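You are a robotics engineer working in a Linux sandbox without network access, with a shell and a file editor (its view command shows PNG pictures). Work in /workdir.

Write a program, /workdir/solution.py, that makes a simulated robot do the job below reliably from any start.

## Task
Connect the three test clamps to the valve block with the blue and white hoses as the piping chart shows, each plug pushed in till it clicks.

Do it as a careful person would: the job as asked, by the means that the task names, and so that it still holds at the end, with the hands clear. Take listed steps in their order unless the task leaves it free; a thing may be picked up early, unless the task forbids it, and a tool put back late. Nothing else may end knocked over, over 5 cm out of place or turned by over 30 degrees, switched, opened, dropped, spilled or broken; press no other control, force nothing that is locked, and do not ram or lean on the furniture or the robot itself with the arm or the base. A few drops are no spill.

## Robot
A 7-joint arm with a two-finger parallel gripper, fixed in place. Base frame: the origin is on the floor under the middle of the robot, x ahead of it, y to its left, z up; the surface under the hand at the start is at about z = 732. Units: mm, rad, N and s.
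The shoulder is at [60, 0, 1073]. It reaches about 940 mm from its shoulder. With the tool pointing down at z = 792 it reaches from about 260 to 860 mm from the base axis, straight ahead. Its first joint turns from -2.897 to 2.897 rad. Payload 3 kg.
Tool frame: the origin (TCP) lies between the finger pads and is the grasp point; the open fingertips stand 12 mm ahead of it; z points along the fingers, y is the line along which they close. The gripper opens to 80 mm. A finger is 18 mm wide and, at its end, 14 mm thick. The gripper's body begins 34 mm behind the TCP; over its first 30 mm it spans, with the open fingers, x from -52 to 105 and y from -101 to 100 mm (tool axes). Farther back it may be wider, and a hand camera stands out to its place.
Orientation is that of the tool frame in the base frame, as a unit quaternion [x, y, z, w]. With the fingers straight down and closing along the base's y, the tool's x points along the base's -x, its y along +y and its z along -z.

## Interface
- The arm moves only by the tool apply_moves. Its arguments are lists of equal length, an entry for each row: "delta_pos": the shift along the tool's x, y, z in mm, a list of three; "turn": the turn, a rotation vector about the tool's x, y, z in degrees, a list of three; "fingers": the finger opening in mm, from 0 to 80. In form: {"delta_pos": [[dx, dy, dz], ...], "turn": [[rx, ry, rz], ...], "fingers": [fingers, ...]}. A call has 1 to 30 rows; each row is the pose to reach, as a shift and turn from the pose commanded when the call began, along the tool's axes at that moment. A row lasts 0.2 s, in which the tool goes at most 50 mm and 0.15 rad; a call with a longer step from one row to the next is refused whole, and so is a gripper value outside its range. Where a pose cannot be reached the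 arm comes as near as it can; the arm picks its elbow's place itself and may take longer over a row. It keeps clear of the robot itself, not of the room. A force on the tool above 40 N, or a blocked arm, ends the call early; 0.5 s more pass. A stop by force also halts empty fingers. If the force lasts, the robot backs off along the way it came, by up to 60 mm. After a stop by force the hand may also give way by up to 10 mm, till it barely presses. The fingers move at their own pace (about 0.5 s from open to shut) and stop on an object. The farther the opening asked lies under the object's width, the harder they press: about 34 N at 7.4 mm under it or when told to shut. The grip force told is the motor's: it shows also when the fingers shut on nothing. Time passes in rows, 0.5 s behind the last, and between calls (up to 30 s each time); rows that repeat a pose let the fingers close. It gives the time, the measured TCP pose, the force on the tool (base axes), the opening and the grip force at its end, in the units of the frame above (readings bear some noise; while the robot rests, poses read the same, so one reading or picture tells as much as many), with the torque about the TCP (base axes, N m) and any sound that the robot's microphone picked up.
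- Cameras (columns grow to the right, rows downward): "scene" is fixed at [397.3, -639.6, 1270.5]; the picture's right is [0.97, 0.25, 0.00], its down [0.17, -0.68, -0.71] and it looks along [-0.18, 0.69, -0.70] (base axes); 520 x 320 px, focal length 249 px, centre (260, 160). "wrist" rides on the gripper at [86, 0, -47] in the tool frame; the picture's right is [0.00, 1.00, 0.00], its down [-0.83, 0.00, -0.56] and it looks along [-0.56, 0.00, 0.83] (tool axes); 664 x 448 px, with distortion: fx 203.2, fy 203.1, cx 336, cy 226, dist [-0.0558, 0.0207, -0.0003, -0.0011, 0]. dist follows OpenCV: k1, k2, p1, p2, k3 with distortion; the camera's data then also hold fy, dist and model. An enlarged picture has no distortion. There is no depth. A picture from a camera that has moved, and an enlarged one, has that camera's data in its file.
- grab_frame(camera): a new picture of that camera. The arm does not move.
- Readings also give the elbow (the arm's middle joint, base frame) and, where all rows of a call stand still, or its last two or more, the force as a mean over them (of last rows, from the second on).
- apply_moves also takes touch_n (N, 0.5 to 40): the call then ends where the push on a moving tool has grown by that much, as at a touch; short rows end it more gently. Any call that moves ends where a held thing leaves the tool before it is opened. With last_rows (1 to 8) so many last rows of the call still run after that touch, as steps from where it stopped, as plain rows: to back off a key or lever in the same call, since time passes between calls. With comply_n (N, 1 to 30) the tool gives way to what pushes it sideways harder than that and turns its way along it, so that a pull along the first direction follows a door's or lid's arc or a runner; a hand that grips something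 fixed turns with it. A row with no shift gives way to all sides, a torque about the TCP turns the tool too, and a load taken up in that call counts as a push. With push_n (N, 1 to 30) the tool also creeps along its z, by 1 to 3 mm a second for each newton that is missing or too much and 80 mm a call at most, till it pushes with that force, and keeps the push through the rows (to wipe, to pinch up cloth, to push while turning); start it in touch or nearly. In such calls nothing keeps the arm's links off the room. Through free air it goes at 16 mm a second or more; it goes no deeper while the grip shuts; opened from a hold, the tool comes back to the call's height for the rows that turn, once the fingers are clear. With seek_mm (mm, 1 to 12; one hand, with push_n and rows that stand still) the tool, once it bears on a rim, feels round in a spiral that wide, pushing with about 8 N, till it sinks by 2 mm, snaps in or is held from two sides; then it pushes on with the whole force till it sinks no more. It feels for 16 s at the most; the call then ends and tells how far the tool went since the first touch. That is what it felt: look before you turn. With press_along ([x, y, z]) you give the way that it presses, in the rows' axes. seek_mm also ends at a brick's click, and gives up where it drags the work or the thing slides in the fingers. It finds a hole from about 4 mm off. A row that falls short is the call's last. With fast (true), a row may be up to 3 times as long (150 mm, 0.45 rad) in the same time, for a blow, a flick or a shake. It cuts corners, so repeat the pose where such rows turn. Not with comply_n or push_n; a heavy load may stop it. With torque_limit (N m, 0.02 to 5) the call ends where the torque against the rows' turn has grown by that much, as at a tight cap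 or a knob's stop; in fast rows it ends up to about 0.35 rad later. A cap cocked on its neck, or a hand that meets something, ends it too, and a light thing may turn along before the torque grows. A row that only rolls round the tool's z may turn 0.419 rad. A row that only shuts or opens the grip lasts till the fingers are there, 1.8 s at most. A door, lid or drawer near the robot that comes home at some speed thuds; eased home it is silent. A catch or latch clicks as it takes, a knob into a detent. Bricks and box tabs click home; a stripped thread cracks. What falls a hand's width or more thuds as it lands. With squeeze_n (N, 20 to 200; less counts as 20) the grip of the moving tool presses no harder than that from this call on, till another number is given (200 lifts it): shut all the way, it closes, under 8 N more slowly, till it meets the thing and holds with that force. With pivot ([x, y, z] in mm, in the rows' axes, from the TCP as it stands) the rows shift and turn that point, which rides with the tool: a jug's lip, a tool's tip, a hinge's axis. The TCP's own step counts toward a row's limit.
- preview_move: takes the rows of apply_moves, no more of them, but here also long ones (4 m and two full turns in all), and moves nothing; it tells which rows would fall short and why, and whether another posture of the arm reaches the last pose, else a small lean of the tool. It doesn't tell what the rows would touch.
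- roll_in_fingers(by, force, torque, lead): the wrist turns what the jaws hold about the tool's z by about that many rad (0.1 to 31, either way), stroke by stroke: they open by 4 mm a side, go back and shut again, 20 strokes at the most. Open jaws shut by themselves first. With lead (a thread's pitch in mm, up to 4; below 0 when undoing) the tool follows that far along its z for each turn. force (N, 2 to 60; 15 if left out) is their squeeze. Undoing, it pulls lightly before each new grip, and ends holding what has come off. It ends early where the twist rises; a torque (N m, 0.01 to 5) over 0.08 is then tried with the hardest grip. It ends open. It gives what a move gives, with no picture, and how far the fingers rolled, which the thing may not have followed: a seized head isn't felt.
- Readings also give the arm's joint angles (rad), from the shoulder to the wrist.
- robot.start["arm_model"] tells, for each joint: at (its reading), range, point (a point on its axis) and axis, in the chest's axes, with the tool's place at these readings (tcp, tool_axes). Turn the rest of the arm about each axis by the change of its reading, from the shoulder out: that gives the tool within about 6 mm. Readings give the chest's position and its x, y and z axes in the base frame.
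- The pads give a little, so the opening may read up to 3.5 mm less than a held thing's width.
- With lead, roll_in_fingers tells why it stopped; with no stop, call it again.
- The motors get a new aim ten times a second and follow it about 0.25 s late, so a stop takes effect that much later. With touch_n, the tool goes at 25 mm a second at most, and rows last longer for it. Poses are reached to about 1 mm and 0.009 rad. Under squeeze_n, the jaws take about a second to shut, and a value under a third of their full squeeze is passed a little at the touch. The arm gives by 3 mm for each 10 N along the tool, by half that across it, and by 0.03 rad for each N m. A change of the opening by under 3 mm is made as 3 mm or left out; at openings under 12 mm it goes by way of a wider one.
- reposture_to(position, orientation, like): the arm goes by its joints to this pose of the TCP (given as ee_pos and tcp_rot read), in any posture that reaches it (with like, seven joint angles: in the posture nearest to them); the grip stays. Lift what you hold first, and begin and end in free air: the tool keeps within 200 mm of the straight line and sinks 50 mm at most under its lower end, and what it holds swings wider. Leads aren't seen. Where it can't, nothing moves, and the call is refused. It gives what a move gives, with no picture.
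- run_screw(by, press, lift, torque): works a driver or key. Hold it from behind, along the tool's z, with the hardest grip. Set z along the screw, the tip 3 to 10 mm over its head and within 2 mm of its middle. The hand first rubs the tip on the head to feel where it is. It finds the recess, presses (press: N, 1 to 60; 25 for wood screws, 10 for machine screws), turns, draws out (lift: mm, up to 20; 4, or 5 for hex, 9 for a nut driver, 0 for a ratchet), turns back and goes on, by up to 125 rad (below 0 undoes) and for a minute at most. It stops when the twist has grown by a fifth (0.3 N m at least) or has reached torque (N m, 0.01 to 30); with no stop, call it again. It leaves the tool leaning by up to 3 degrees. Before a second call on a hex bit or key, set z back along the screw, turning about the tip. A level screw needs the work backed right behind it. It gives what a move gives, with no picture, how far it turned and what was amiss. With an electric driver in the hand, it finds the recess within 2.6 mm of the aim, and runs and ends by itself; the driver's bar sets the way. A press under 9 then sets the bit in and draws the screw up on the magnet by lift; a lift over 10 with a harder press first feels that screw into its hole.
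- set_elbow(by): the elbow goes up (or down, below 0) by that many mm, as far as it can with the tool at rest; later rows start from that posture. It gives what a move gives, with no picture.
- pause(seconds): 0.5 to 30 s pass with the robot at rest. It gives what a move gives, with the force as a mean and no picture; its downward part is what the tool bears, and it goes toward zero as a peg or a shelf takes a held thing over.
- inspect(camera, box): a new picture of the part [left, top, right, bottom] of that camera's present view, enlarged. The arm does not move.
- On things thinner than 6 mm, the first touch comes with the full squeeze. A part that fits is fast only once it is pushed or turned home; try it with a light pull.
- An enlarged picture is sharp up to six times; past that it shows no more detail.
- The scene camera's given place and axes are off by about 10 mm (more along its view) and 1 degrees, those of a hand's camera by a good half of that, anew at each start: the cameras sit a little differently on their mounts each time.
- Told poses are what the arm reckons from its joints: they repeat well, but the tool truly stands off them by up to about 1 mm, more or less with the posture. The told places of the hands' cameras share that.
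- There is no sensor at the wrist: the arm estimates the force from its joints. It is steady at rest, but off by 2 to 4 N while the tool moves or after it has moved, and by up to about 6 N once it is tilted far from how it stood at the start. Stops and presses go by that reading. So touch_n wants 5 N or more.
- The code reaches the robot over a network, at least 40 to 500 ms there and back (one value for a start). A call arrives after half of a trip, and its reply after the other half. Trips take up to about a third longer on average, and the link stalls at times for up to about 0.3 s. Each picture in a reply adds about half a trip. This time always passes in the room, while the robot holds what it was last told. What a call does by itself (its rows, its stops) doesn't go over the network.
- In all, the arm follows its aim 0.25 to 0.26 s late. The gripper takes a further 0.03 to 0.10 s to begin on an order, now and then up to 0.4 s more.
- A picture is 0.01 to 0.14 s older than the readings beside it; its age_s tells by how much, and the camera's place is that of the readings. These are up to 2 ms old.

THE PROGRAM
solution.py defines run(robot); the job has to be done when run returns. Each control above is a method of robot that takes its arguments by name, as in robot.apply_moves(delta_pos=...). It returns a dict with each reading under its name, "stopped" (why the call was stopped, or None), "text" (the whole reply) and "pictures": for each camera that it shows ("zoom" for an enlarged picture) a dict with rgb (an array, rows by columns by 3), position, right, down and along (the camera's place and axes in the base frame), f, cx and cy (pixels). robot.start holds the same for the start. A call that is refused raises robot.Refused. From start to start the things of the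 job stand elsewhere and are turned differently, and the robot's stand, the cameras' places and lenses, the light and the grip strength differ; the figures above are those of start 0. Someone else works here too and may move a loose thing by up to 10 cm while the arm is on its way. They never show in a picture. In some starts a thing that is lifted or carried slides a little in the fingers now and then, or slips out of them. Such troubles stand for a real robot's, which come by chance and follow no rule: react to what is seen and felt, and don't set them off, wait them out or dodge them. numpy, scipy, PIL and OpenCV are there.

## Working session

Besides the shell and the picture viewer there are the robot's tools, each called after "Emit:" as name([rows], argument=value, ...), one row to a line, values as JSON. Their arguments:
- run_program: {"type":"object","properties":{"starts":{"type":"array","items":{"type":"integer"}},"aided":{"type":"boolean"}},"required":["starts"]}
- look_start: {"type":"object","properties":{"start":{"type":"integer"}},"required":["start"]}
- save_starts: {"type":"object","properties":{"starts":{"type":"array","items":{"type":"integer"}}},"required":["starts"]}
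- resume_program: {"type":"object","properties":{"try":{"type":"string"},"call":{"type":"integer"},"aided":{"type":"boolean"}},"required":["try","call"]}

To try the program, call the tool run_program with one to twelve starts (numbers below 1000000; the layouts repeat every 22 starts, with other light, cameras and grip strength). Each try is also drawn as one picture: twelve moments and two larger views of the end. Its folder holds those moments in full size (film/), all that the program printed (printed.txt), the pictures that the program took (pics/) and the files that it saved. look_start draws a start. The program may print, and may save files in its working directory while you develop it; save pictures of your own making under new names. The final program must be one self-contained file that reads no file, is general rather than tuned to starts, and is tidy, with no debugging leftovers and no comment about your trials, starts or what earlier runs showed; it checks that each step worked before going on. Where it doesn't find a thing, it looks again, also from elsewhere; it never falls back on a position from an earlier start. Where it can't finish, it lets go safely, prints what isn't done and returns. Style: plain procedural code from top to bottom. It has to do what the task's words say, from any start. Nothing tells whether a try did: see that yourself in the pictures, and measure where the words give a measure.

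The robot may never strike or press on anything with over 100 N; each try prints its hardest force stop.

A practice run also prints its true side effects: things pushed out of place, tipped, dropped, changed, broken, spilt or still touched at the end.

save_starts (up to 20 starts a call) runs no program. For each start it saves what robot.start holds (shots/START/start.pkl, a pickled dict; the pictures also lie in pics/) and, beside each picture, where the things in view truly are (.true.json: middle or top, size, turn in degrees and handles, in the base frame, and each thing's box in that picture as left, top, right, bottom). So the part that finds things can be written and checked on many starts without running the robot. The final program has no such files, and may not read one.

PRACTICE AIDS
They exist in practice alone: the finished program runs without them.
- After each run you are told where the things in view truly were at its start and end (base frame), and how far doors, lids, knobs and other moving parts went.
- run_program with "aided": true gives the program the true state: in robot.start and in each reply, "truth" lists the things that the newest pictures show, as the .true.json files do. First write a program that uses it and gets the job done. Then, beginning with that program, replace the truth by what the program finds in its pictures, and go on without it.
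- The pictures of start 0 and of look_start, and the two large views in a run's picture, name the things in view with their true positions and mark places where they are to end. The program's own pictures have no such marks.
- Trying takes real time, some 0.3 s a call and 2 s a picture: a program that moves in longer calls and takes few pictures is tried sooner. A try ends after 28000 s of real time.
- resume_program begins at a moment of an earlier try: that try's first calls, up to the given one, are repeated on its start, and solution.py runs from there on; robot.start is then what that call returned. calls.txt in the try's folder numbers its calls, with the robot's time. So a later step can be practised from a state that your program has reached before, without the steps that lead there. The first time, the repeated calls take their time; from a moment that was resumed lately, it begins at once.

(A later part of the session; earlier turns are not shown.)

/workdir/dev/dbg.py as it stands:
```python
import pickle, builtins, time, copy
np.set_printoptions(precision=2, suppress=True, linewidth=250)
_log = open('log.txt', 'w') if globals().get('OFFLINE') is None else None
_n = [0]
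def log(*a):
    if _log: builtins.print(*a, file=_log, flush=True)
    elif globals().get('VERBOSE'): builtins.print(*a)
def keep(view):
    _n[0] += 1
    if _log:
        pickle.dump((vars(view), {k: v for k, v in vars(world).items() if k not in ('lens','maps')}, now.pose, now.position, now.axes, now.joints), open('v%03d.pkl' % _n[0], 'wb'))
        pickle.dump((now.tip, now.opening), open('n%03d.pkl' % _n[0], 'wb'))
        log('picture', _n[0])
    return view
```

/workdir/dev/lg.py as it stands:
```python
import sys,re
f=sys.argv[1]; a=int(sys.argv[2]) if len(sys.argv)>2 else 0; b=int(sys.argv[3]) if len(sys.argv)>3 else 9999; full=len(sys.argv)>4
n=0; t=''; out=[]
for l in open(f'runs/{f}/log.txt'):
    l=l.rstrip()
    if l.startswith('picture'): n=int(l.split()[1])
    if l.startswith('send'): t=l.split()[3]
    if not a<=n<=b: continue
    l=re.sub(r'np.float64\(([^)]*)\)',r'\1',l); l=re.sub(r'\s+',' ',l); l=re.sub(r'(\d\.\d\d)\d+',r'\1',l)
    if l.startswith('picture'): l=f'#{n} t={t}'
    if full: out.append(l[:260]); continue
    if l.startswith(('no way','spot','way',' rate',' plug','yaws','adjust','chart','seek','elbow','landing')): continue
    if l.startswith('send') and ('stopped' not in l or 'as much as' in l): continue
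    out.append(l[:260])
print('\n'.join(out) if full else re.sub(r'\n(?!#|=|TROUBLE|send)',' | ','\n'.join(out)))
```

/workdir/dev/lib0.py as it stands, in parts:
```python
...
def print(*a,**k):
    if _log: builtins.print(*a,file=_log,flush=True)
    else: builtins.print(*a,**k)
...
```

Emit:
run_program(starts=[0,1,8,5])

```text
start 0: the program crashed; ended at 612 s after 269 calls; force stops 0; side effects: none; picture: runs/026_start0/film.png
truly, at the start (base frame, mm): blue test hose middle [443.0, 248.0, 724.0]; blue hose plug middle [557.0, 248.0, 728.0], turned 170.0 degrees; blue hose plug middle [549.0, 207.0, 728.0], turned 170.0 degrees; blue test hose middle [443.0, 411.0, 725.0]; blue hose plug middle [542.0, 467.0, 728.0], turned -162.0 degrees; blue hose plug middle [554.0, 429.0, 729.0], turned -62.0 degrees; blue test hose middle [706.0, -250.0, 729.0]; blue hose plug middle [807.0, -201.0, 728.0], turned 162.0 degrees; blue hose plug middle [793.0, -241.0, 728.0], turned 156.0 degrees; white test hose middle [575.0, 394.0, 724.0]; white hose plug middle [677.0, 344.0, 728.0], turned 144.0 degrees; white hose plug middle [652.0, 310.0, 728.0], turned 144.0 degrees; white test hose middle [579.0, -260.0, 724.0]; white hose plug middle [688.0, -227.0, 728.0], turned -172.0 degrees; white hose plug middle [692.0, -268.0, 728.0], turned -176.0 degrees; white test hose middle [641.0, -385.0, 724.0]
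truly, at the end (base frame, mm): blue test hose middle [533.0, 111.0, 835.0]; blue hose plug middle [622.0, 124.0, 783.0], turned -103.0 degrees; blue hose plug middle [488.0, 23.0, 794.0], turned -67.0 degrees; blue test hose middle [549.0, 98.0, 859.0]; blue hose plug middle [622.0, 24.0, 783.0], turned -46.0 degrees; blue hose plug middle [488.0, 142.0, 794.0], turned -110.0 degrees; blue test hose middle [706.0, -250.0, 729.0]; blue hose plug middle [807.0, -201.0, 728.0], turned 162.0 degrees; blue hose plug middle [793.0, -241.0, 728.0], turned 156.0 degrees; white test hose middle [521.0, 74.0, 820.0]; white hose plug middle [488.0, -24.0, 794.0], turned -41.0 degrees; white hose plug middle [622.0, 76.0, 783.0], turned -44.0 degrees; white test hose middle [579.0, -260.0, 724.0]; white hose plug middle [688.0, -227.0, 728.0], turned -172.0 degrees; white hose plug middle [692.0, -268.0, 728.0], turned -176.0 degrees; white test hose middle [579.0, 130.0, 808.0]
1B to Y IN: the plug does not sit well in the fingers
X IN to 2B: the plug has shifted in the fingers
X IN to 2B: there is no way to the hose in port X IN
X IN to 2B: there is no way to the hose in port X IN
X IN to 2B: there is no way to the hose in port X IN
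X IN to 2B: there is no way to the hose in port X IN
X IN to 2B: there is no way to the hose in port X IN
X IN to 2B: there is no way to the hose in port X IN
X IN to 2B: there is no way to the hose in port X IN
X IN to 2B: there is no way to the hose in port X IN
X IN to 2B: there is no way to the hose in port X IN
X IN to 2B: there is no way to the hose in port X IN
X IN to 2B: there is no way to the hose in port X IN
Traceback (most recent call last):
  File "solution.py", line 1163, in run
    connect((valve, clamp), colour)
    ~~~~~~~^^^^^^^^^^^^^^^^^^^^^^^^
  File "solution.py", line 1155, in connect
    raise Trouble("the hose from " + first + " to " + second + " could not be fitted")
<run_path>.Trouble: the hose from X IN to 2B could not be fitted

start 1: the program crashed; ended at 372 s after 169 calls; force stops 0; side effects: none; picture: runs/026_start1/film.png
truly, at the start (base frame, mm): blue test hose middle [533.0, 273.0, 724.0]; blue hose plug middle [629.0, 323.0, 728.0], turned -152.0 degrees; blue hose plug middle [649.0, 286.0, 728.0], turned -153.0 degrees; blue test hose middle [666.0, 507.0, 724.0]; blue hose plug middle [779.0, 498.0, 728.0], turned 165.0 degrees; blue hose plug middle [768.0, 458.0, 728.0], turned 165.0 degrees; blue test hose middle [686.0, -237.0, 724.0]; blue hose plug middle [797.0, -261.0, 728.0], turned 157.0 degrees; blue hose plug middle [780.0, -300.0, 728.0], turned 157.0 degrees; white test hose middle [692.0, 374.0, 724.0]; white hose plug middle [805.0, 364.0, 728.0], turned 164.0 degrees; white hose plug middle [793.0, 323.0, 728.0], turned 164.0 degrees; white test hose middle [600.0, -161.0, 724.0]; white hose plug middle [717.0, -153.0, 728.0], turned 158.0 degrees; white hose plug middle [701.0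, -192.0, 728.0], turned 156.0 degrees; white test hose middle [618.0, -323.0, 724.0]
truly, at the end (base frame, mm): blue test hose middle [533.0, 273.0, 724.0]; blue hose plug middle [629.0, 323.0, 728.0], turned -152.0 degrees; blue hose plug middle [649.0, 286.0, 728.0], turned -153.0 degrees; blue test hose middle [593.0, 172.0, 852.0]; blue hose plug middle [538.0, 74.0, 794.0], turned -111.0 degrees; blue hose plug middle [672.0, 174.0, 783.0], turned -115.0 degrees; blue test hose middle [686.0, -237.0, 724.0]; blue hose plug middle [797.0, -261.0, 728.0], turned 157.0 degrees; blue hose plug middle [780.0, -300.0, 728.0], turned 157.0 degrees; white test hose middle [626.0, 226.0, 825.0]; white hose plug middle [663.0, 337.0, 730.0], turned 1.0 degrees; white hose plug middle [672.0, 126.0, 782.0], turned -104.0 degrees; white test hose middle [600.0, -161.0, 724.0]; white hose plug middle [717.0, -153.0, 728.0], turned 158.0 degrees; white hose plug middle [701.0, -192.0, 728.0], turned 156.0 degrees; white test hose middle [618.0, -323.0, 724.0]
1A to Y OUT: the plug has shifted in the fingers
1B to Y IN: there is no way to the hose in port 1B
1B to Y IN: there is no way to the hose in port 1B
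1B to Y IN: there is no way to the hose in port 1B
1B to Y IN: there is no way to the hose in port 1B
1B to Y IN: there is no way to the hose in port 1B
1B to Y IN: there is no way to the hose in port 1B
1B to Y IN: there is no way to the hose in port 1B
1B to Y IN: there is no way to the hose in port 1B
1B to Y IN: there is no way to the hose in port 1B
1B to Y IN: there is no way to the hose in port 1B
1B to Y IN: there is no way to the hose in port 1B
1B to Y IN: there is no way to the hose in port 1B
Traceback (most recent call last):
  File "solution.py", line 1163, in run
    connect((valve, clamp), colour)
    ~~~~~~~^^^^^^^^^^^^^^^^^^^^^^^^
  File "solution.py", line 1155, in connect
    raise Trouble("the hose from " + first + " to " + second + " could not be fitted")
<run_path>.Trouble: the hose from 1B to Y IN could not be fitted

start 8: the program crashed; ended at 843 s after 336 calls; force stops 2, the hardest at 40 N; side effects: none; picture: runs/026_start8/film.png
truly, at the start (base frame, mm): blue test hose middle [584.0, 231.0, 724.0]; blue hose plug middle [696.0, 247.0, 728.0], turned 177.0 degrees; blue hose plug middle [694.0, 205.0, 728.0], turned 177.0 degrees; blue test hose middle [626.0, 410.0, 724.0]; blue hose plug middle [734.0, 442.0, 728.0], turned -174.0 degrees; blue hose plug middle [739.0, 401.0, 728.0], turned -174.0 degrees; blue test hose middle [611.0, -312.0, 726.0]; blue hose plug middle [720.0, -288.0, 728.0], turned 2.0 degrees; blue hose plug middle [725.0, -329.0, 728.0], turned -179.0 degrees; white test hose middle [564.0, 318.0, 724.0]; white hose plug middle [676.0, 345.0, 728.0], turned -175.0 degrees; white hose plug middle [674.0, 308.0, 728.0], turned -177.0 degrees; white test hose middle [622.0, -259.0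, 726.0]; white hose plug middle [721.0, -202.0, 728.0], turned -161.0 degrees; white hose plug middle [734.0, -242.0, 728.0], turned -157.0 degrees; white test hose middle [713.0, -456.0, 724.0]
truly, at the end (base frame, mm): blue test hose middle [634.0, 112.0, 852.0]; blue hose plug middle [672.0, 24.0, 783.0], turned -47.0 degrees; blue hose plug middle [538.0, 142.0, 794.0], turned -109.0 degrees; blue test hose middle [570.0, 128.0, 805.0]; blue hose plug middle [538.0, 24.0, 794.0], turned -44.0 degrees; blue hose plug middle [672.0, 124.0, 783.0], turned -114.0 degrees; blue test hose middle [611.0, -312.0, 726.0]; blue hose plug middle [720.0, -288.0, 728.0], turned 2.0 degrees; blue hose plug middle [725.0, -329.0, 728.0], turned -179.0 degrees; white test hose middle [586.0, 76.0, 839.0]; white hose plug middle [538.0, -24.0, 794.0], turned -111.0 degrees; white hose plug middle [672.0, 76.0, 783.0], turned -105.0 degrees; white test hose middle [622.0, -259.0, 726.0]; white hose plug middle [721.0, -202.0, 728.0], turned -161.0 degrees; white hose plug middle [734.0, -242.0, 728.0], turned -157.0 degrees; white test hose middle [603.0, 177.0, 826.0]
X OUT to 2A: the plug has shifted in the fingers
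X OUT to 2A: the plug does not sit well in the fingers
X IN to 2B: the plug does not sit well in the fingers
X IN to 2B: there is no way to the hose in port X IN
X IN to 2B: there is no way to the hose in port X IN
X IN to 2B: there is no way to the hose in port X IN
X IN to 2B: there is no way to the hose in port X IN
X IN to 2B: there is no way to the hose in port X IN
X IN to 2B: there is no way to the hose in port X IN
X IN to 2B: there is no way to the hose in port X IN
X IN to 2B: there is no way to the hose in port X IN
X IN to 2B: there is no way to the hose in port X IN
X IN to 2B: there is no way to the hose in port X IN
X IN to 2B: there is no way to the hose in port X IN
Traceback (most recent call last):
  File "solution.py", line 1163, in run
    connect((valve, clamp), colour)
    ~~~~~~~^^^^^^^^^^^^^^^^^^^^^^^^
  File "solution.py", line 1155, in connect
    raise Trouble("the hose from " + first + " to " + second + " could not be fitted")
<run_path>.Trouble: the hose from X IN to 2B could not be fitted

start 5: the program crashed; ended at 370 s after 177 calls; force stops 0; side effects: none; picture: runs/026_start5/film.png
truly, at the start (base frame, mm): blue test hose middle [523.0, 298.0, 724.0]; blue hose plug middle [577.0, 259.0, 728.0], turned -161.0 degrees; blue hose plug middle [587.0, 218.0, 728.0], turned -168.0 degrees; blue test hose middle [362.0, 516.0, 724.0]; blue hose plug middle [468.0, 557.0, 728.0], turned -170.0 degrees; blue hose plug middle [475.0, 515.0, 728.0], turned -171.0 degrees; blue test hose middle [344.0, -205.0, 724.0]; blue hose plug middle [457.0, -208.0, 728.0], turned 168.0 degrees; blue hose plug middle [449.0, -249.0, 728.0], turned 168.0 degrees; white test hose middle [471.0, 469.0, 724.0]; white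 hose plug middle [587.0, 451.0, 728.0], turned 142.0 degrees; white hose plug middle [561.0, 418.0, 728.0], turned 141.0 degrees; white test hose middle [474.0, -103.0, 724.0]; white hose plug middle [583.0, -76.0, 728.0], turned 152.0 degrees; white hose plug middle [562.0, -112.0, 728.0], turned 148.0 degrees; white test hose middle [326.0, -391.0, 724.0]
truly, at the end (base frame, mm): blue test hose middle [523.0, 298.0, 724.0]; blue hose plug middle [577.0, 259.0, 728.0], turned -161.0 degrees; blue hose plug middle [587.0, 218.0, 728.0], turned -168.0 degrees; blue test hose middle [376.0, 226.0, 855.0]; blue hose plug middle [472.0, 224.0, 783.0], turned -99.0 degrees; blue hose plug middle [338.0, 124.0, 794.0], turned -95.0 degrees; blue test hose middle [344.0, -205.0, 724.0]; blue hose plug middle [457.0, -208.0, 728.0], turned 168.0 degrees; blue hose plug middle [449.0, -249.0, 728.0], turned 168.0 degrees; white test hose middle [406.0, 277.0, 822.0]; white hose plug middle [472.0, 176.0, 783.0], turned -105.0 degrees; white hose plug middle [404.0, 389.0, 728.0], turned -173.0 degrees; white test hose middle [474.0, -103.0, 724.0]; white hose plug middle [583.0, -76.0, 728.0], turned 152.0 degrees; white hose plug middle [562.0, -112.0, 728.0], turned 148.0 degrees; white test hose middle [326.0, -391.0, 724.0]
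1B to Y IN: the plug is not where it was seen
1B to Y IN: there is no way to the hose in port 1B
1B to Y IN: there is no way to the hose in port 1B
1B to Y IN: there is no way to the hose in port 1B
1B to Y IN: there is no way to the hose in port 1B
1B to Y IN: there is no way to the hose in port 1B
1B to Y IN: there is no way to the hose in port 1B
1B to Y IN: there is no way to the hose in port 1B
1B to Y IN: there is no way to the hose in port 1B
1B to Y IN: there is no way to the hose in port 1B
1B to Y IN: there is no way to the hose in port 1B
1B to Y IN: there is no way to the hose in port 1B
Traceback (most recent call last):
  File "solution.py", line 1163, in run
    connect((valve, clamp), colour)
    ~~~~~~~^^^^^^^^^^^^^^^^^^^^^^^^
  File "solution.py", line 1155, in connect
    raise Trouble("the hose from " + first + " to " + second + " could not be fitted")
<run_path>.Trouble: the hose from 1B to Y IN could not be fitted
```

```bash
cd /workdir && for s in 0 1 5 8; do echo "#### $s"; python3 dev/lg.py 026_start$s | awk '/no way to the hose/{c++} c<2' | cut -c1-330 | grep -v '^#[0-9]* t=[0-9.]*$'; done
```

```text
#### 0
===== 1A Y OUT blue
#8 t=33.0 | close -28 [ 0.27 1.06 -0. ] 0.0 3.23 | took high 0.6 width 14.4
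#9 t=38.4 | held 41.2 -0.7 -6.9 (-8.9) lean -1.9 clear 0.73 width 14.4
#10 t=48.4 | held 43.3 -0.3 -8.9 (-8.9) lean -0.7 clear 0.82 width 14.4 | depth 4.8 | depth 10.5 [-2. 0. 15.] rock 0 torque 0.31 | depth 11.3 [-2. 1. 19.] rock 0 torque 0.33 | depth 16.0 [ 2. 1. 13.] at rock 0 snap
#11 t=74.0 | doubts [0.26 4.43 4.67]
#12 t=79.8 | close 0 [ 0.76 -1.54 -0. ] -1.0 2.81 | took high 2.6 width 14.4
#13 t=85.1 | held 39.2 0.0 -2.9 (-10.9) lean 6.0 clear 0.79 width 14.4
#14 t=93.7 | held 40.4 0.0 -5.2 (-10.9) lean 4.3 clear 0.85 width 14.4 | depth 0.8 | depth 9.1 moved [-0.14 -0.24] | depth 10.7 [-3. 0. 18.] rock 0 torque -0.11 | depth 15.0 [-1. -2. 12.] at rock 0 snap
===== 1B Y IN white
#16 t=132.1 | close 0 [ 0.68 1.26 -0. ] 2.0 3.28 | took high 0.4 width 14.4
#17 t=137.5 | held 37.3 -1.1 -3.5 (-8.7) lean -0.4 clear 0.87 width 14.4
#18 t=147.0 | held 38.8 -0.4 -12.7 (-8.7) lean -29.4 clear 0.68 width 14.4
TROUBLE the plug does not sit well in the fingers
#19 t=172.9 | aside [-21.71 260.92 13. ] 245.73 1.75 to [ 80. 330. 16.]
#21 t=202.9 | close 0 [-0.17 0.21 -0. ] 1.0 3.28 | took high 0.0 width 14.4
#22 t=208.3 | held 39.4 -0.2 -3.3 (-8.3) lean -1.2 clear 0.81 width 14.4
#23 t=218.9 | held 40.4 -0.5 -12.3 (-8.3) lean 3.6 clear 0.83 width 14.4 | depth 0.7 | depth 9.5 moved [-0.41 0.75] | depth 10.4 [-3. 1. 16.] rock 0 torque 0.18 | depth 11.0 [-3. 1. 21.] rock 0 torque 0.22 | depth 15.0 [ 1. -0. 15.] at rock 0 snap
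#24 t=250.0 | doubts [0.46]
#25 t=258.8 | close -14 [ 0.99 -5.35 -0. ] -5.0 2.84 | took high 0.2 width 16.4
#26 t=264.3 | held 37.6 -0.5 5.2 (-8.5) lean 7.4 clear 0.81 width 16.4
#27 t=274.2 | held 37.9 -0.7 1.5 (-8.5) lean 6.4 clear 0.84 width 16.4 | depth -0.2 | depth 7.6 moved [-3.01 -0.96] | depth 10.2 [-3. -1. 16.] rock 0 torque -0.14 | depth 14.9 [1. 0. 9.] at rock 0 snap
===== 2A X OUT blue
#29 t=316.9 | close 0 [-0.58 0.52 -0. ] 0.0 3.22 | took high -1.9 width 14.8
#30 t=322.4 | held 39.1 -0.2 -2.2 (-6.4) lean -0.4 clear 0.79 width 14.4
#31 t=335.4 | held 39.5 0.2 -8.4 (-6.4) lean 1.4 clear 0.84 width 14.4 | depth 4.1 | depth 10.0 [-5. 1. 18.] rock 0 torque -0.00 | depth 14.2 [-1. 1. 12.] at rock 0 snap
#32 t=360.0 | doubts [0.43]
#33 t=369.1 | close 0 [-0.88 0.3 -0. ] 1.0 3.21 | took high -0.3 width 14.4
#34 t=374.9 | held 38.1 0.4 -4.0 (-8.0) lean 0.3 clear 0.77 width 14.4
#35 t=384.4 | held 38.8 0.2 -10.0 (-8.0) lean 3.6 clear 0.86 width 14.4 | depth 4.1 | depth 10.1 [-5. -0. 15.] rock 0 torque 0.25 | depth 10.9 [-3. 1. 18.] rock 0 torque 0.29 | depth 14.8 [ 1. 1. 15.] at rock 0 snap
===== 2B X IN white
#38 t=424.1 | close 0 [-1.37 -0.89 -0. ] -2.0 3.27 | took high 1.6 width 14.4
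#39 t=429.5 | held 38.7 -0.6 -5.7 (-9.9) lean -1.2 clear 0.85 width 14.4
#40 t=443.7 | held 40.8 0.3 -13.2 (-9.9) lean 7.9 clear 0.71 width 14.4
TROUBLE the plug has shifted in the fingers
#42 t=474.8 | close 0 [-0.22 0.87 -0. ] 0.0 3.28 | took high -0.2 width 14.4
#43 t=480.2 | held 39.2 -0.6 -3.6 (-8.1) lean 1.7 clear 0.81 width 14.4
#44 t=494.4 | held 39.8 -0.2 -9.1 (-8.1) lean -0.0 clear 0.76 width 14.4 | depth 3.5 | depth 10.0 [-2. 0. 18.] rock 0 torque 0.30 | depth 14.4 [ 1. -2. 14.] at rock 0 snap
#45 t=519.3 | doubts [1.2]
TROUBLE there is no way to the hose in port X IN
#46 t=527.9 | doubts [3.2]
#### 1
===== 1A Y OUT blue
#8 t=37.9 | close 0 [ 1.27 1.49 -0. ] -1.0 3.20 | took high 1.3 width 14.4
#9 t=43.6 | held 37.4 0.0 -5.9 (-9.6) lean 1.0 clear 0.86 width 14.4
#10 t=53.3 | held 37.8 -0.5 -9.6 (-9.6) lean -0.0 clear 0.78 width 14.4 | depth 0.2 | depth 8.8 moved [1.41 0.07] | depth 9.9 [-1. 0. 15.] rock 0 torque 0.10 | depth 14.4 [ 0. -0. 12.] at rock 0 snap
#11 t=82.1 | doubts [0.43 3.2 3.2 ]
#12 t=90.8 | close -14 [ 1.25 0.92 -0. ] -2.0 3.37 | took high 2.6 width 14.3
#13 t=96.4 | held 42.5 0.2 -4.9 (-10.9) lean -1.9 clear 0.83 width 14.3
#14 t=105.3 | held 43.9 -0.5 -14.9 (-10.9) lean 2.1 clear 0.84 width 14.2 | depth 0.8 | depth 14.0 moved [0.27 3.56] | depth 14.1 [-0. -2. 6.] rock 0 torque 0.22 | depth 14.0 [-1. 0. 11.] rock 0 torque 0.27 | depth 15.4 [ 2. 0. 16.] rock 4 torque 0.23
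#15 t=131.2 | held 40.1 -0.3 -5.3 (-13.3) lean 12.2 clear 0.74 width 14.0
TROUBLE the plug has shifted in the fingers
#16 t=154.4 | doubts [0.09 3.2 3.2 ]
#17 t=160.7 | close 0 [-0.64 -0.07 -0. ] 0.0 3.29 | took high -0.4 width 14.5
#18 t=166.4 | held 38.1 1.4 -3.4 (-7.9) lean 0.3 clear 0.73 width 14.5
#19 t=173.4 | held 40.0 0.5 -10.2 (-7.9) lean 2.9 clear 0.83 width 14.5 | depth 4.0 | depth 10.6 [-4. 3. 18.] rock 0 torque 0.32 | depth 14.8 [-1. 3. 14.] at rock 0 snap
===== 1B Y IN white
#21 t=208.6 | close 0 [ 0.83 0.87 -0. ] 2.0 3.30 | took high -0.3 width 14.5
#22 t=214.4 | held 38.3 0.1 -3.3 (-8.0) lean 0.3 clear 0.86 width 14.5
#23 t=224.1 | held 39.1 -0.6 -10.0 (-8.0) lean 2.9 clear 0.78 width 14.4 | depth 0.8 | depth 9.5 moved [-1.49 0.08] | depth 10.0 [-2. -2. 14.] rock 0 torque 0.23 | depth 10.6 [-4. -1. 19.] rock 0 torque 0.23 | depth 14.8 [ 1. 2. 15.] at rock 0 snap
#24 t=254.3 | doubts [0.5]
TROUBLE there is no way to the hose in port 1B
#25 t=266.3 | doubts [3.2]
#### 5
===== 1A Y OUT blue
#8 t=37.2 | close 0 [1.24 0.23 0. ] -1.0 3.22 | took high -0.5 width 14.4
#9 t=42.7 | held 37.3 -0.2 -2.3 (-7.8) lean -4.0 clear 0.80 width 14.4
#10 t=53.3 | held 40.5 -0.2 -11.8 (-7.8) lean -0.0 clear 0.81 width 14.4 | depth 1.9 | depth 10.4 moved [-2.79 0.62] | depth 10.7 [-3. 0. 15.] rock 0 torque -0.01 | depth 11.7 [-2. -1. 20.] rock 0 torque 0.14 | depth 15.7 [-0. -1. 15.] at rock 0 snap
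#11 t=84.4 | doubts [1.7 3.2 4.7]
#12 t=92.6 | close 0 [0.92 1. 0. ] -3.0 2.99 | took high -1.2 width 15.0
#13 t=98.0 | held 37.6 -0.1 6.4 (-7.1) lean 6.0 clear 0.77 width 15.0
#14 t=106.6 | held 39.2 -0.1 0.9 (-7.1) lean 4.3 clear 0.84 width 15.0 | depth 0.5 | depth 12.8 moved [ 5.65 -0.44] | depth 12.8 [-1. -1. 13.] rock 0 torque -0.03 | depth 13.0 [-2. -1. 24.] rock 0 torque -0.04 | depth 12.9 [ 0. 1. 23.] rock 4 torque -0.17 | depth 12.8 [-0. -2. 25.] rock 4 torque 0.08 | depth 13.0 [ 2. -1. 24.] r
#15 t=155.7 | held 38.4 0.0 3.7 (-2.3) lean 3.6 clear 0.82 width 15.0 | depth 0.7 | depth 4.9 moved [-3.51 0.57] | depth 6.7 [-5. 0. 34.] rock 0 torque 0.21 | depth 6.8 [-3. -1. 30.] rock 0 torque 0.24 | depth 9.1 [ 5. -4. 14.] rock 4 torque 0.03 | depth 13.7 [ 2. -3. 10.] at rock -4 snap
===== 1B Y IN white
#17 t=205.8 | close 0 [ 1.3 -0.07 0. ] 2.0 3.27 | took high -0.6 width 14.4
#18 t=211.2 | held 37.5 0.3 -4.0 (-7.7) lean -3.3 clear 0.82 width 14.4
#19 t=221.3 | held 39.4 0.6 -6.2 (-7.7) lean -0.7 clear 0.82 width 14.4 | depth 6.2 | depth 8.9 [-1. 0. 15.] rock 0 torque -0.12 | depth 10.4 [-4. -1. 22.] rock 0 torque -0.02 | depth 14.2 [-0. 0. 20.] at rock 0 snap
#20 t=248.1 | doubts [0.64]
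TROUBLE the plug is not where it was seen
#22 t=265.8 | doubts [0.63]
TROUBLE there is no way to the hose in port 1B
#23 t=275.3 | doubts [3.2]
#### 8
===== 1A Y OUT blue
#8 t=43.4 | close 0 [ 0.2 0.78 -0. ] 0.0 3.25 | took high 1.5 width 14.3
#9 t=50.3 | held 36.8 0.3 -4.6 (-9.8) lean -0.4 clear 0.84 width 14.3
#10 t=61.7 | held 37.6 -0.1 -13.8 (-9.8) lean 5.0 clear 0.84 width 14.3 | depth 0.7 | depth 9.5 moved [-2.88 -0.53] | depth 10.4 [-3. 1. 14.] rock 0 torque -0.02 | depth 11.0 [-1. 1. 16.] rock 0 torque 0.15 | depth 15.6 [-3. 1. 16.] at rock 0 snap
#11 t=95.4 | doubts [0.33 3.2 3.2 ]
#14 t=147.8 | doubts [0.09 3.2 3.2 ]
#15 t=154.3 | close 0 [ 0.15 -0.26 -0. ] 0.0 3.28 | took high 0.8 width 14.4
#16 t=161.1 | held 37.5 1.2 -5.6 (-9.1) lean 2.4 clear 0.83 width 14.4
#17 t=170.1 | held 38.6 0.5 -11.1 (-9.1) lean 2.1 clear 0.81 width 14.4 | depth 4.5 | depth 10.1 [-2. 1. 15.] rock 0 torque -0.13 | depth 15.2 [-1. 1. 12.] at rock 0 snap
===== 1B Y IN white
#18 t=197.7 | aside [ 1.79 339.39 13. ] -0.83 1.65 to [ 40. 390. 16.]
#20 t=235.9 | close 0 [ 0.47 0.1 -0. ] 0.0 3.27 | took high -0.2 width 14.4
#21 t=242.8 | held 37.8 0.6 -2.9 (-8.1) lean -0.4 clear 0.81 width 14.4
#22 t=254.8 | held 39.7 -0.1 -10.1 (-8.1) lean 2.1 clear 0.82 width 14.4 | depth 4.8 | depth 10.5 [-4. 1. 14.] rock 0 torque -0.19 | depth 11.3 [-3. 0. 19.] rock 0 torque -0.05 | depth 16.0 [-1. -1. 11.] at rock 0 snap
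#23 t=283.4 | doubts [0.31]
#24 t=290.3 | close -14 [ 3.24 -0.03 -0. ] -11.0 3.10 | took high -0.1 width 14.5
#25 t=297.2 | held 37.7 1.8 -3.0 (-8.2) lean 1.0 clear 0.83 width 14.5
#26 t=307.0 | held 38.9 1.0 -8.7 (-8.2) lean -0.0 clear 0.85 width 14.5 | depth 3.3 | depth 10.4 [-4. 2. 20.] rock 0 torque -0.27 | depth 14.8 [-2. 1. 12.] at rock 0 snap
===== 2A X OUT blue
#27 t=334.9 | aside [ 77.15 247.05 15. ] -42.83 1.38 to [ 40. 350. 18.]
#29 t=371.9 | close 0 [ 0.02 -0.26 -0. ] 0.0 3.23 | took high 0.9 width 14.4
#30 t=378.8 | held 37.7 0.6 -4.5 (-9.2) lean 1.0 clear 0.82 width 14.4
#31 t=390.8 | held 38.9 -0.1 -9.2 (-9.2) lean 2.1 clear 0.74 width 14.4 | depth 4.7 | depth 9.5 [-6. 1. 19.] rock 0 torque -0.04 | depth 10.2 [-4. 2. 20.] rock 0 torque -0.00
send 4 t 403.6 to [ 531.55 132.21 803.31 -110.17 -47.15 0. ] err [ 2.25 -0.71 4.19] F [ 1.1 -0.1 2. ] w 14.4 q [-0.11 0.39 0.26 2.41 1.66 0.6 -2.65] stopped in row 4: the force on the tool passed its limit at 40 N (the readings are from after the stop); the co | depth 15.9 [-1. 0. 3.] at rock -4 snap
send 1 t 405.0 to [ 531.55 132.21 802.23 -110.17 -47.15 0. ] err [ 2.35 -0.71 5.27] F [ 2.2 1.6 -0.9] w 14.4 q [-0.11 0.39 0.26 2.41 1.66 0.6 -2.65] stopped in row 1: the force on the tool passed its limit at 40 N (the readings are from after the stop); the co | HOOKED [ 0.6 1.9 2.3 -0.2 0.01 0.09] [2.17 5.67 3.2 ] [ 0.16 -0.03 
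#32 t=414.6 | held 37.0 -0.2 -3.2 (-9.2) lean 9.3 clear 0.73 width 14.0
TROUBLE the plug has shifted in the fingers
#34 t=449.3 | close 0 [-0.75 0.01 -0. ] 3.0 3.14 | took high -0.4 width 14.6
#35 t=456.2 | held 40.9 -0.2 -8.2 (-7.9) lean -11.9 clear 0.83 width 14.6
TROUBLE the plug does not sit well in the fingers
#37 t=482.7 | close 0 [-0.28 -0.02 -0. ] 0.0 3.26 | took high 0.3 width 14.3
#38 t=489.6 | held 39.5 1.4 -4.6 (-8.6) lean 3.1 clear 0.80 width 14.3
#39 t=503.3 | held 40.0 1.1 -6.9 (-8.6) lean -0.0 clear 0.77 width 14.3 | depth 4.8 | depth 8.8 [-6. 3. 19.] rock 0 torque 0.01 | depth 10.5 [-3. 1. 21.] rock 0 torque -0.01 | depth 16.6 [-1. -1. 9.] at rock 0 snap
#40 t=535.7 | doubts [1.19]
#41 t=542.6 | close 0 [ 2.2 0.76 -0. ] -6.0 3.28 | took high -0.3 width 14.5
#42 t=549.4 | held 41.4 0.8 -2.8 (-8.0) lean -1.2 clear 0.77 width 14.5
#43 t=557.0 | held 43.3 -0.2 -8.0 (-8.0) lean -2.1 clear 0.83 width 14.5 | depth 3.7 | depth 10.4 [-5. 0. 14.] rock 0 torque -0.09 | depth 11.0 [-3. 2. 18.] rock 0 torque -0.04 | depth 16.8 [-1. -0. 13.] at rock 0 snap
===== 2B X IN white
#46 t=599.7 | close 0 [ 2.33 -1.45 -0. ] -4.0 3.28 | took high 0.6 width 14.5
#47 t=606.5 | held 38.8 -0.2 -3.9 (-8.9) lean -1.2 clear 0.80 width 14.5
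#48 t=621.5 | held 40.2 0.0 -10.9 (-8.9) lean 4.3 clear 0.80 width 14.4 | depth -4.1 | depth 2.6 moved [2.02 0.15] | depth 5.2 [-5. 2. 26.] rock 0 torque -0.18 | depth 5.4 [-3. 2. 25.] rock 0 torque -0.15 | depth 5.9 [ 1. 0. 21.] rock 4 torque -0.16 | depth 7.2 [-0. 2. 21.] rock 4 torque -0.17
send 4 t 652.5 to [ 533.48 88.5 807.98 -110.17 -37.3 0. ] err [ 0.62 -2.7 1.72] F [ 2.3 -0.1 0.8] w 0.0 q [ 0.58 0.39 -0.5 2.42 1.6 0.76 -2.52] stopped in row 4: the held thing left the tool; the commanded pose is now the measured one | depth 17.6 [1. 1. 1.] rock 8 torque -0.42
#49 t=662.0 | held 22.3 -5.2 -24.1 (-10.1) lean -44.4 clear 0.00 width 0.0
TROUBLE the plug does not sit well in the fingers
#51 t=681.2 | close 0 [ 0.04 0.35 -0. ] -1.0 3.31 | took high -0.3 width 14.3
#52 t=688.1 | held 37.5 1.1 -3.0 (-8.0) lean 3.1 clear 0.81 width 14.3
#53 t=701.9 | held 38.9 0.6 -7.0 (-8.0) lean 0.7 clear 0.77 width 14.3 | depth -3.3 | depth 9.9 moved [ 1.04 -0.62] | depth 10.4 [-4. 2. 13.] rock 0 torque 0.06 | depth 14.4 [-2. 1. 8.] at rock 0 snap
#54 t=733.0 | doubts [0.95]
TROUBLE there is no way to the hose in port X IN
#55 t=743.6 | doubts [3.2]
```

```bash
cd /workdir && python3 dev/lg.py 026_start0 45 45 f | cut -c1-220; python3 dev/lg.py 026_start1 24 24 f| cut -c1-220; python3 dev/lg.py 026_start5 20 22 f| cut -c1-220;  python3 dev/lg.py 026_start8 54 54 f| cut -c1-220; cat dev/off.py dev/mv.py; ls dev
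```

```text
#45 t=519.3
 plug white [-22.27 260.6 8. ] yaw 113 score 3.0 len 360 False inf
doubts [1.2]
 rate [-22.27 260.6 8. ] 0 room -15.7 clutter 0.00 1
 rate [-22.27 260.6 8. ] -14 room -15.7 clutter 0.00 1
 rate [-22.27 260.6 8. ] 14 room -23.8 clutter 0.00 1
 rate [-22.27 260.6 8. ] -28 room -5.8 clutter 0.00 1
 rate [-22.27 260.6 8. ] 28 room -13.9 clutter 0.00 1
spot [ 70. 310. 16.3] 0.52
yaws [[250.0, 8.8, 0.2], [290.0, 8.8, 1.8], [235.0, 7.0, 2.3], [305.0, 7.0, 3.8]]
no way miss 0.00 [(1, 115, 1.41), (1, 113, 1.41), (1, 124, 1.41), (1, 112, 1.41), (1, 111, 1.41)]
TROUBLE there is no way to the hose in port X IN
send 3 t 523.1 to [ 613.64 251.94 1131.73 -179.74 16.52 0. ] err [-0.94 -0.14 -0.83] F [0.94 0.48 0.65] w 29.2 q [0.38 0.34 0.01 1.42 0.11 1.65 0.38]
send 4 t 525.0 to [ 620.77 251.9 1155.7 -179.74 16.52 0. ] err [-1.57 -0.2 -1. ] F [1. 0.9 0.5] w 29.2 q [0.38 0.37 0.01 1.31 0.1 1.72 0.38]
way 0 of 12 cost 0.1 step 0.02 margin 1.19 ends [0.38 0.35 0.01 1.41 0.1 1.66 0.38]
send 11 t 527.9 to [ 613.64 251.94 1131.73 -179.74 16.52 0. ] err [-0.94 -0.74 -1.13] F [1.05 0.44 1.27] w 29.2 q [0.38 0.34 0.01 1.42 0.1 1.65 0.38]
#24 t=254.3
 plug blue [ 44.44 282.53 8. ] yaw 27 score 2.7 len 375 False inf
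 plug white [ 59.35 306.39 8. ] yaw 87 score 2.6 len 360 False inf
doubts [0.5]
 rate [ 59.35 306.39 8. ] 0 room -7.0 clutter 1.18 0
 rate [ 59.35 306.39 8. ] -14 room 4.3 clutter 1.22 0
 rate [ 59.35 306.39 8. ] 14 room -6.5 clutter 1.18 0
 rate [ 59.35 306.39 8. ] -28 room 9.6 clutter 1.13 0
 rate [ 59.35 306.39 8. ] 28 room 4.6 clutter 1.07 0
spot [-60. 320. 16.3] 0.55
yaws [[250.0, 8.8, 0.2], [235.0, 7.0, 2.3], [300.0, 7.4, 3.0], [315.0, 6.5, 5.1]]
no way miss 0.00 [(1, 106, 1.51), (1, 107, 1.51), (1, 107, 1.51), (1, 103, 1.51), (1, 106, 1.51)]
TROUBLE there is no way to the hose in port 1B
send 3 t 261.6 to [ 614.3 270.3 1142.4 179.79 8.02 0.24] err [ 0.2 -0.4 -0.2] F [-1.43 1.26 -1.39] w 29.4 q [0.41 0.27 0.03 1.51 0.05 1.5 0.43]
send 4 t 263.4 to [ 617.79 270.39 1167.16 179.79 8.02 0.24] err [ 0.21 -1.59 -0.16] F [-1.6 0.3 -2.6] w 29.4 q [0.41 0.28 0.03 1.42 0.05 1.56 0.44]
way 2 of 12 cost 0.1 step 0.02 margin 1.32 ends [0.41 0.27 0.03 1.51 0.05 1.49 0.43]
send 11 t 266.3 to [ 614.22 269.36 1142.17 179.94 8.14 0. ] err [ 0.38 -0.56 0.73] F [-0.76 1.41 -1.11] w 29.4 q [0.41 0.26 0.03 1.51 0.06 1.49 0.42]
#20 t=248.1
 plug blue [203.4 124.39 8. ] yaw 14 score 2.9 len 365 True inf
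 plug blue [192.9 165. 8. ] yaw 14 score 2.8 len 370 True inf
 plug white [ -5.34 313.07 8. ] yaw 103 score 2.8 len 365 False inf
doubts [0.64]
 rate [ -5.34 313.07 8. ] 0 room 6.7 clutter 0.00 0
 rate [ -5.34 313.07 8. ] -14 room 13.4 clutter 0.00 0
 rate [ -5.34 313.07 8. ] 14 room 4.9 clutter 0.00 0
 rate [ -5.34 313.07 8. ] -28 room 12.9 clutter 0.00 0
 rate [ -5.34 313.07 8. ] 28 room 14.6 clutter 0.00 0
way 1 of 24 cost 1.8 step 0.18 margin 0.64 ends [0.57 0.62 0.11 2.24 1.72 0.67 0.37]
send 19 t 256.5 to [ 412.33 356.37 792.05 -257. 47. 0. ] err [ 1.37 -0.77 -0.05] F [-1.3 -0.7 1.5] w 29.4 q [0.56 0.45 0.09 2.35 1.62 0.7 0.48]
#21 t=256.5
TROUBLE the plug is not where it was seen
send 3 t 259.1 to [ 412.33 356.37 792.05 -257. 47. 0. ] err [ 1.37 -0.67 0.15] F [-1.36 -0.71 1.49] w 29.4 q [0.56 0.45 0.09 2.35 1.62 0.7 0.48]
send 5 t 261.2 to [ 416.4 338.63 810.75 -257. 47. 0. ] err [ 1.1 -0.33 -0.05] F [-1.8 1.8 -0.1] w 29.4 q [0.54 0.38 0.07 2.39 1.56 0.72 0.52]
way 3 of 24 cost 1.6 step 0.17 margin 0.62 ends [0.58 0.25 0.05 1.57 0.21 1.64 0.61]
send 19 t 265.8 to [ 496.72 370.53 1125.37 -179.98 22. 0. ] err [ 0.38 0.07 -0.07] F [-0.84 0.91 -2.48] w 29.4 q [0.56 0.25 0.07 1.57 0.2 1.64 0.61]
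#22 t=265.8
 plug white [ -3.14 311.3 8. ] yaw 94 score 3.0 len 395 False inf
 plug blue [203.3 124.22 8. ] yaw 14 score 2.9 len 365 True inf
 plug blue [192.81 164.68 8. ] yaw 14 score 2.8 len 370 True inf
doubts [0.63]
 rate [ -3.14 311.3 8. ] 0 room 12.8 clutter 0.00 1
 rate [ -3.14 311.3 8. ] -14 room 12.6 clutter 0.00 1
 rate [ -3.14 311.3 8. ] 14 room 1.0 clutter 0.00 1
 rate [ -3.14 311.3 8. ] -28 room 6.5 clutter 0.00 1
 rate [ -3.14 311.3 8. ] 28 room 1.4 clutter 0.00 1
spot [120. 320. 16.3] 0.50
yaws [[250.0, 8.8, 0.2], [235.0, 7.0, 2.3], [300.0, 7.4, 3.0], [315.0, 6.5, 5.1]]
no way miss 0.00 [(1, 123, 1.57), (1, 122, 1.57), (1, 122, 1.57), (1, 120, 1.57), (1, 124, 1.57)]
TROUBLE there is no way to the hose in port 1B
send 3 t 270.6 to [ 496.72 370.53 1125.37 -179.98 22. 0. ] err [ 0.38 0.07 -0.07] F [-0.82 0.92 -2.42] w 29.4 q [0.56 0.25 0.07 1.57 0.2 1.64 0.61]
send 4 t 272.4 to [ 506.04 370.68 1148.56 -179.98 22. 0. ] err [ 0.06 -0.48 0.84] F [-1.5 2. -1.9] w 29.4 q [0.56 0.28 0.07 1.47 0.2 1.71 0.62]
way 0 of 12 cost 0.1 step 0.02 margin 1.37 ends [0.56 0.25 0.07 1.57 0.21 1.64 0.61]
send 11 t 275.3 to [ 496.72 370.53 1125.37 -179.98 22. 0. ] err [ 0.68 -0.63 0.43] F [0.58 1.11 0.16] w 29.4 q [0.56 0.25 0.07 1.57 0.2 1.64 0.61]
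#54 t=733.0
 plug white [-32.18 285.55 8. ] yaw 106 score 2.9 len 270 False inf
doubts [0.95]
 rate [-32.18 285.55 8. ] 0 room -5.6 clutter 0.00 0
 rate [-32.18 285.55 8. ] -14 room -8.0 clutter 0.00 0
 rate [-32.18 285.55 8. ] 14 room -15.7 clutter 0.00 0
 rate [-32.18 285.55 8. ] -28 room -29.8 clutter 0.00 0
 rate [-32.18 285.55 8. ] 28 room -13.3 clutter 0.00 0
spot [ 70. 310. 16.3] 0.52
yaws [[250.0, 8.8, 0.2], [290.0, 8.8, 1.8], [235.0, 7.0, 2.3], [305.0, 7.0, 3.8]]
no way miss 0.00 [(1, 123, 1.28), (1, 110, 1.31), (1, 113, 1.3), (1, 121, 1.28), (1, 112, 1.31)]
TROUBLE there is no way to the hose in port X IN
send 3 t 738.4 to [ 627.64 234.32 1139.1 -180.17 10.63 0. ] err [-0.04 0.48 -0.4 ] F [ 0.02 -0.74 0.94] w 29.3 q [ 0.53 0.3 -0.19 1.48 0.12 1.55 0.33]
send 4 t 740.5 to [ 632.17 234.32 1163.69 -180.17 10.63 0. ] err [ 0.03 -0.22 0.31] F [ 0. -0.1 0.8] w 29.3 q [ 0.52 0.32 -0.19 1.38 0.12 1.62 0.33]
way 0 of 12 cost 0.1 step 0.02 margin 1.28 ends [ 0.52 0.3 -0.19 1.47 0.12 1.55 0.33]
send 11 t 743.6 to [ 627.64 234.32 1139.1 -180.17 10.63 0. ] err [-0.44 0.48 -0.1 ] F [-0.47 -0.54 1.52] w 29.3 q [ 0.52 0.29 -0.18 1.48 0.11 1.55 0.33]
import glob,pickle,sys
def load(parts=None,verbose=True):
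    g={'OFFLINE':1,'VERBOSE':verbose,'__name__':'sol'}
    fs=sorted(glob.glob('/workdir/src/*.py')); fs.insert(1,'/workdir/dev/dbg.py')
    for f in fs: exec(compile(open(f).read(),f,'exec'),g)
    return g
def view_of(g,f):
    v,w,pose,pos,axes,q=pickle.load(open(f,'rb'))
    for k,x in w.items(): setattr(g['world'],k,x)
    n=g['now']; n.pose,n.position,n.axes,n.joints=pose,pos,axes,q
    return g['SimpleNamespace'](**v)
import sys,pickle,cv2,numpy as np,re
out,cols,sc=sys.argv[1],int(sys.argv[2]),float(sys.argv[3]); ims=[]
for f in sys.argv[4:]:
    im=cv2.imread(f) if f.endswith('png') else pickle.load(open(f,'rb'))[0]['rgb'][...,::-1]
    im=cv2.resize(im,None,fx=sc,fy=sc,interpolation=cv2.INTER_AREA if sc<1 else cv2.INTER_CUBIC)
    cv2.putText(im,re.sub(r'.*start|\.p..','',f),(3,14),0,.5,(0,255,255),1); ims.append(im)
h=max(i.shape[0] for i in ims); w=max(i.shape[1] for i in ims)
M=np.zeros((h*-(-len(ims)//cols),w*cols,3),np.uint8)
for k,i in enumerate(ims): M[k//cols*h:k//cols*h+i.shape[0],k%cols*w:k%cols*w+i.shape[1]]=i
cv2.imwrite(out,M)
cal0.pkl
dbg.py
e1.py
e10.py
e11.py
e2.py
e3.py
e4.py
e5.py
e6.py
e7.py
e8.py
e9.py
geo1.py
lg.py
lib0.py
mont.py
mv.py
off.py
rect.py
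resume.py
s1.py
t1.py
t10.py
t11.py
t2.py
t3.py
t4.py
t5.py
t6.py
t7.py
t8.py
t9.py
```

```bash
cd /workdir && python3 dev/mv.py v/a.png 3 0.75 runs/026_start0/v045.pkl runs/026_start1/v024.pkl runs/026_start5/v020.pkl runs/026_start5/v021.pkl runs/026_start8/v054.pkl runs/026_start5/v012.pkl; python3 -c "
import cv2;print(cv2.imread('/workdir/v/a.png').shape)"
```

```text
(670, 1494, 3)
```

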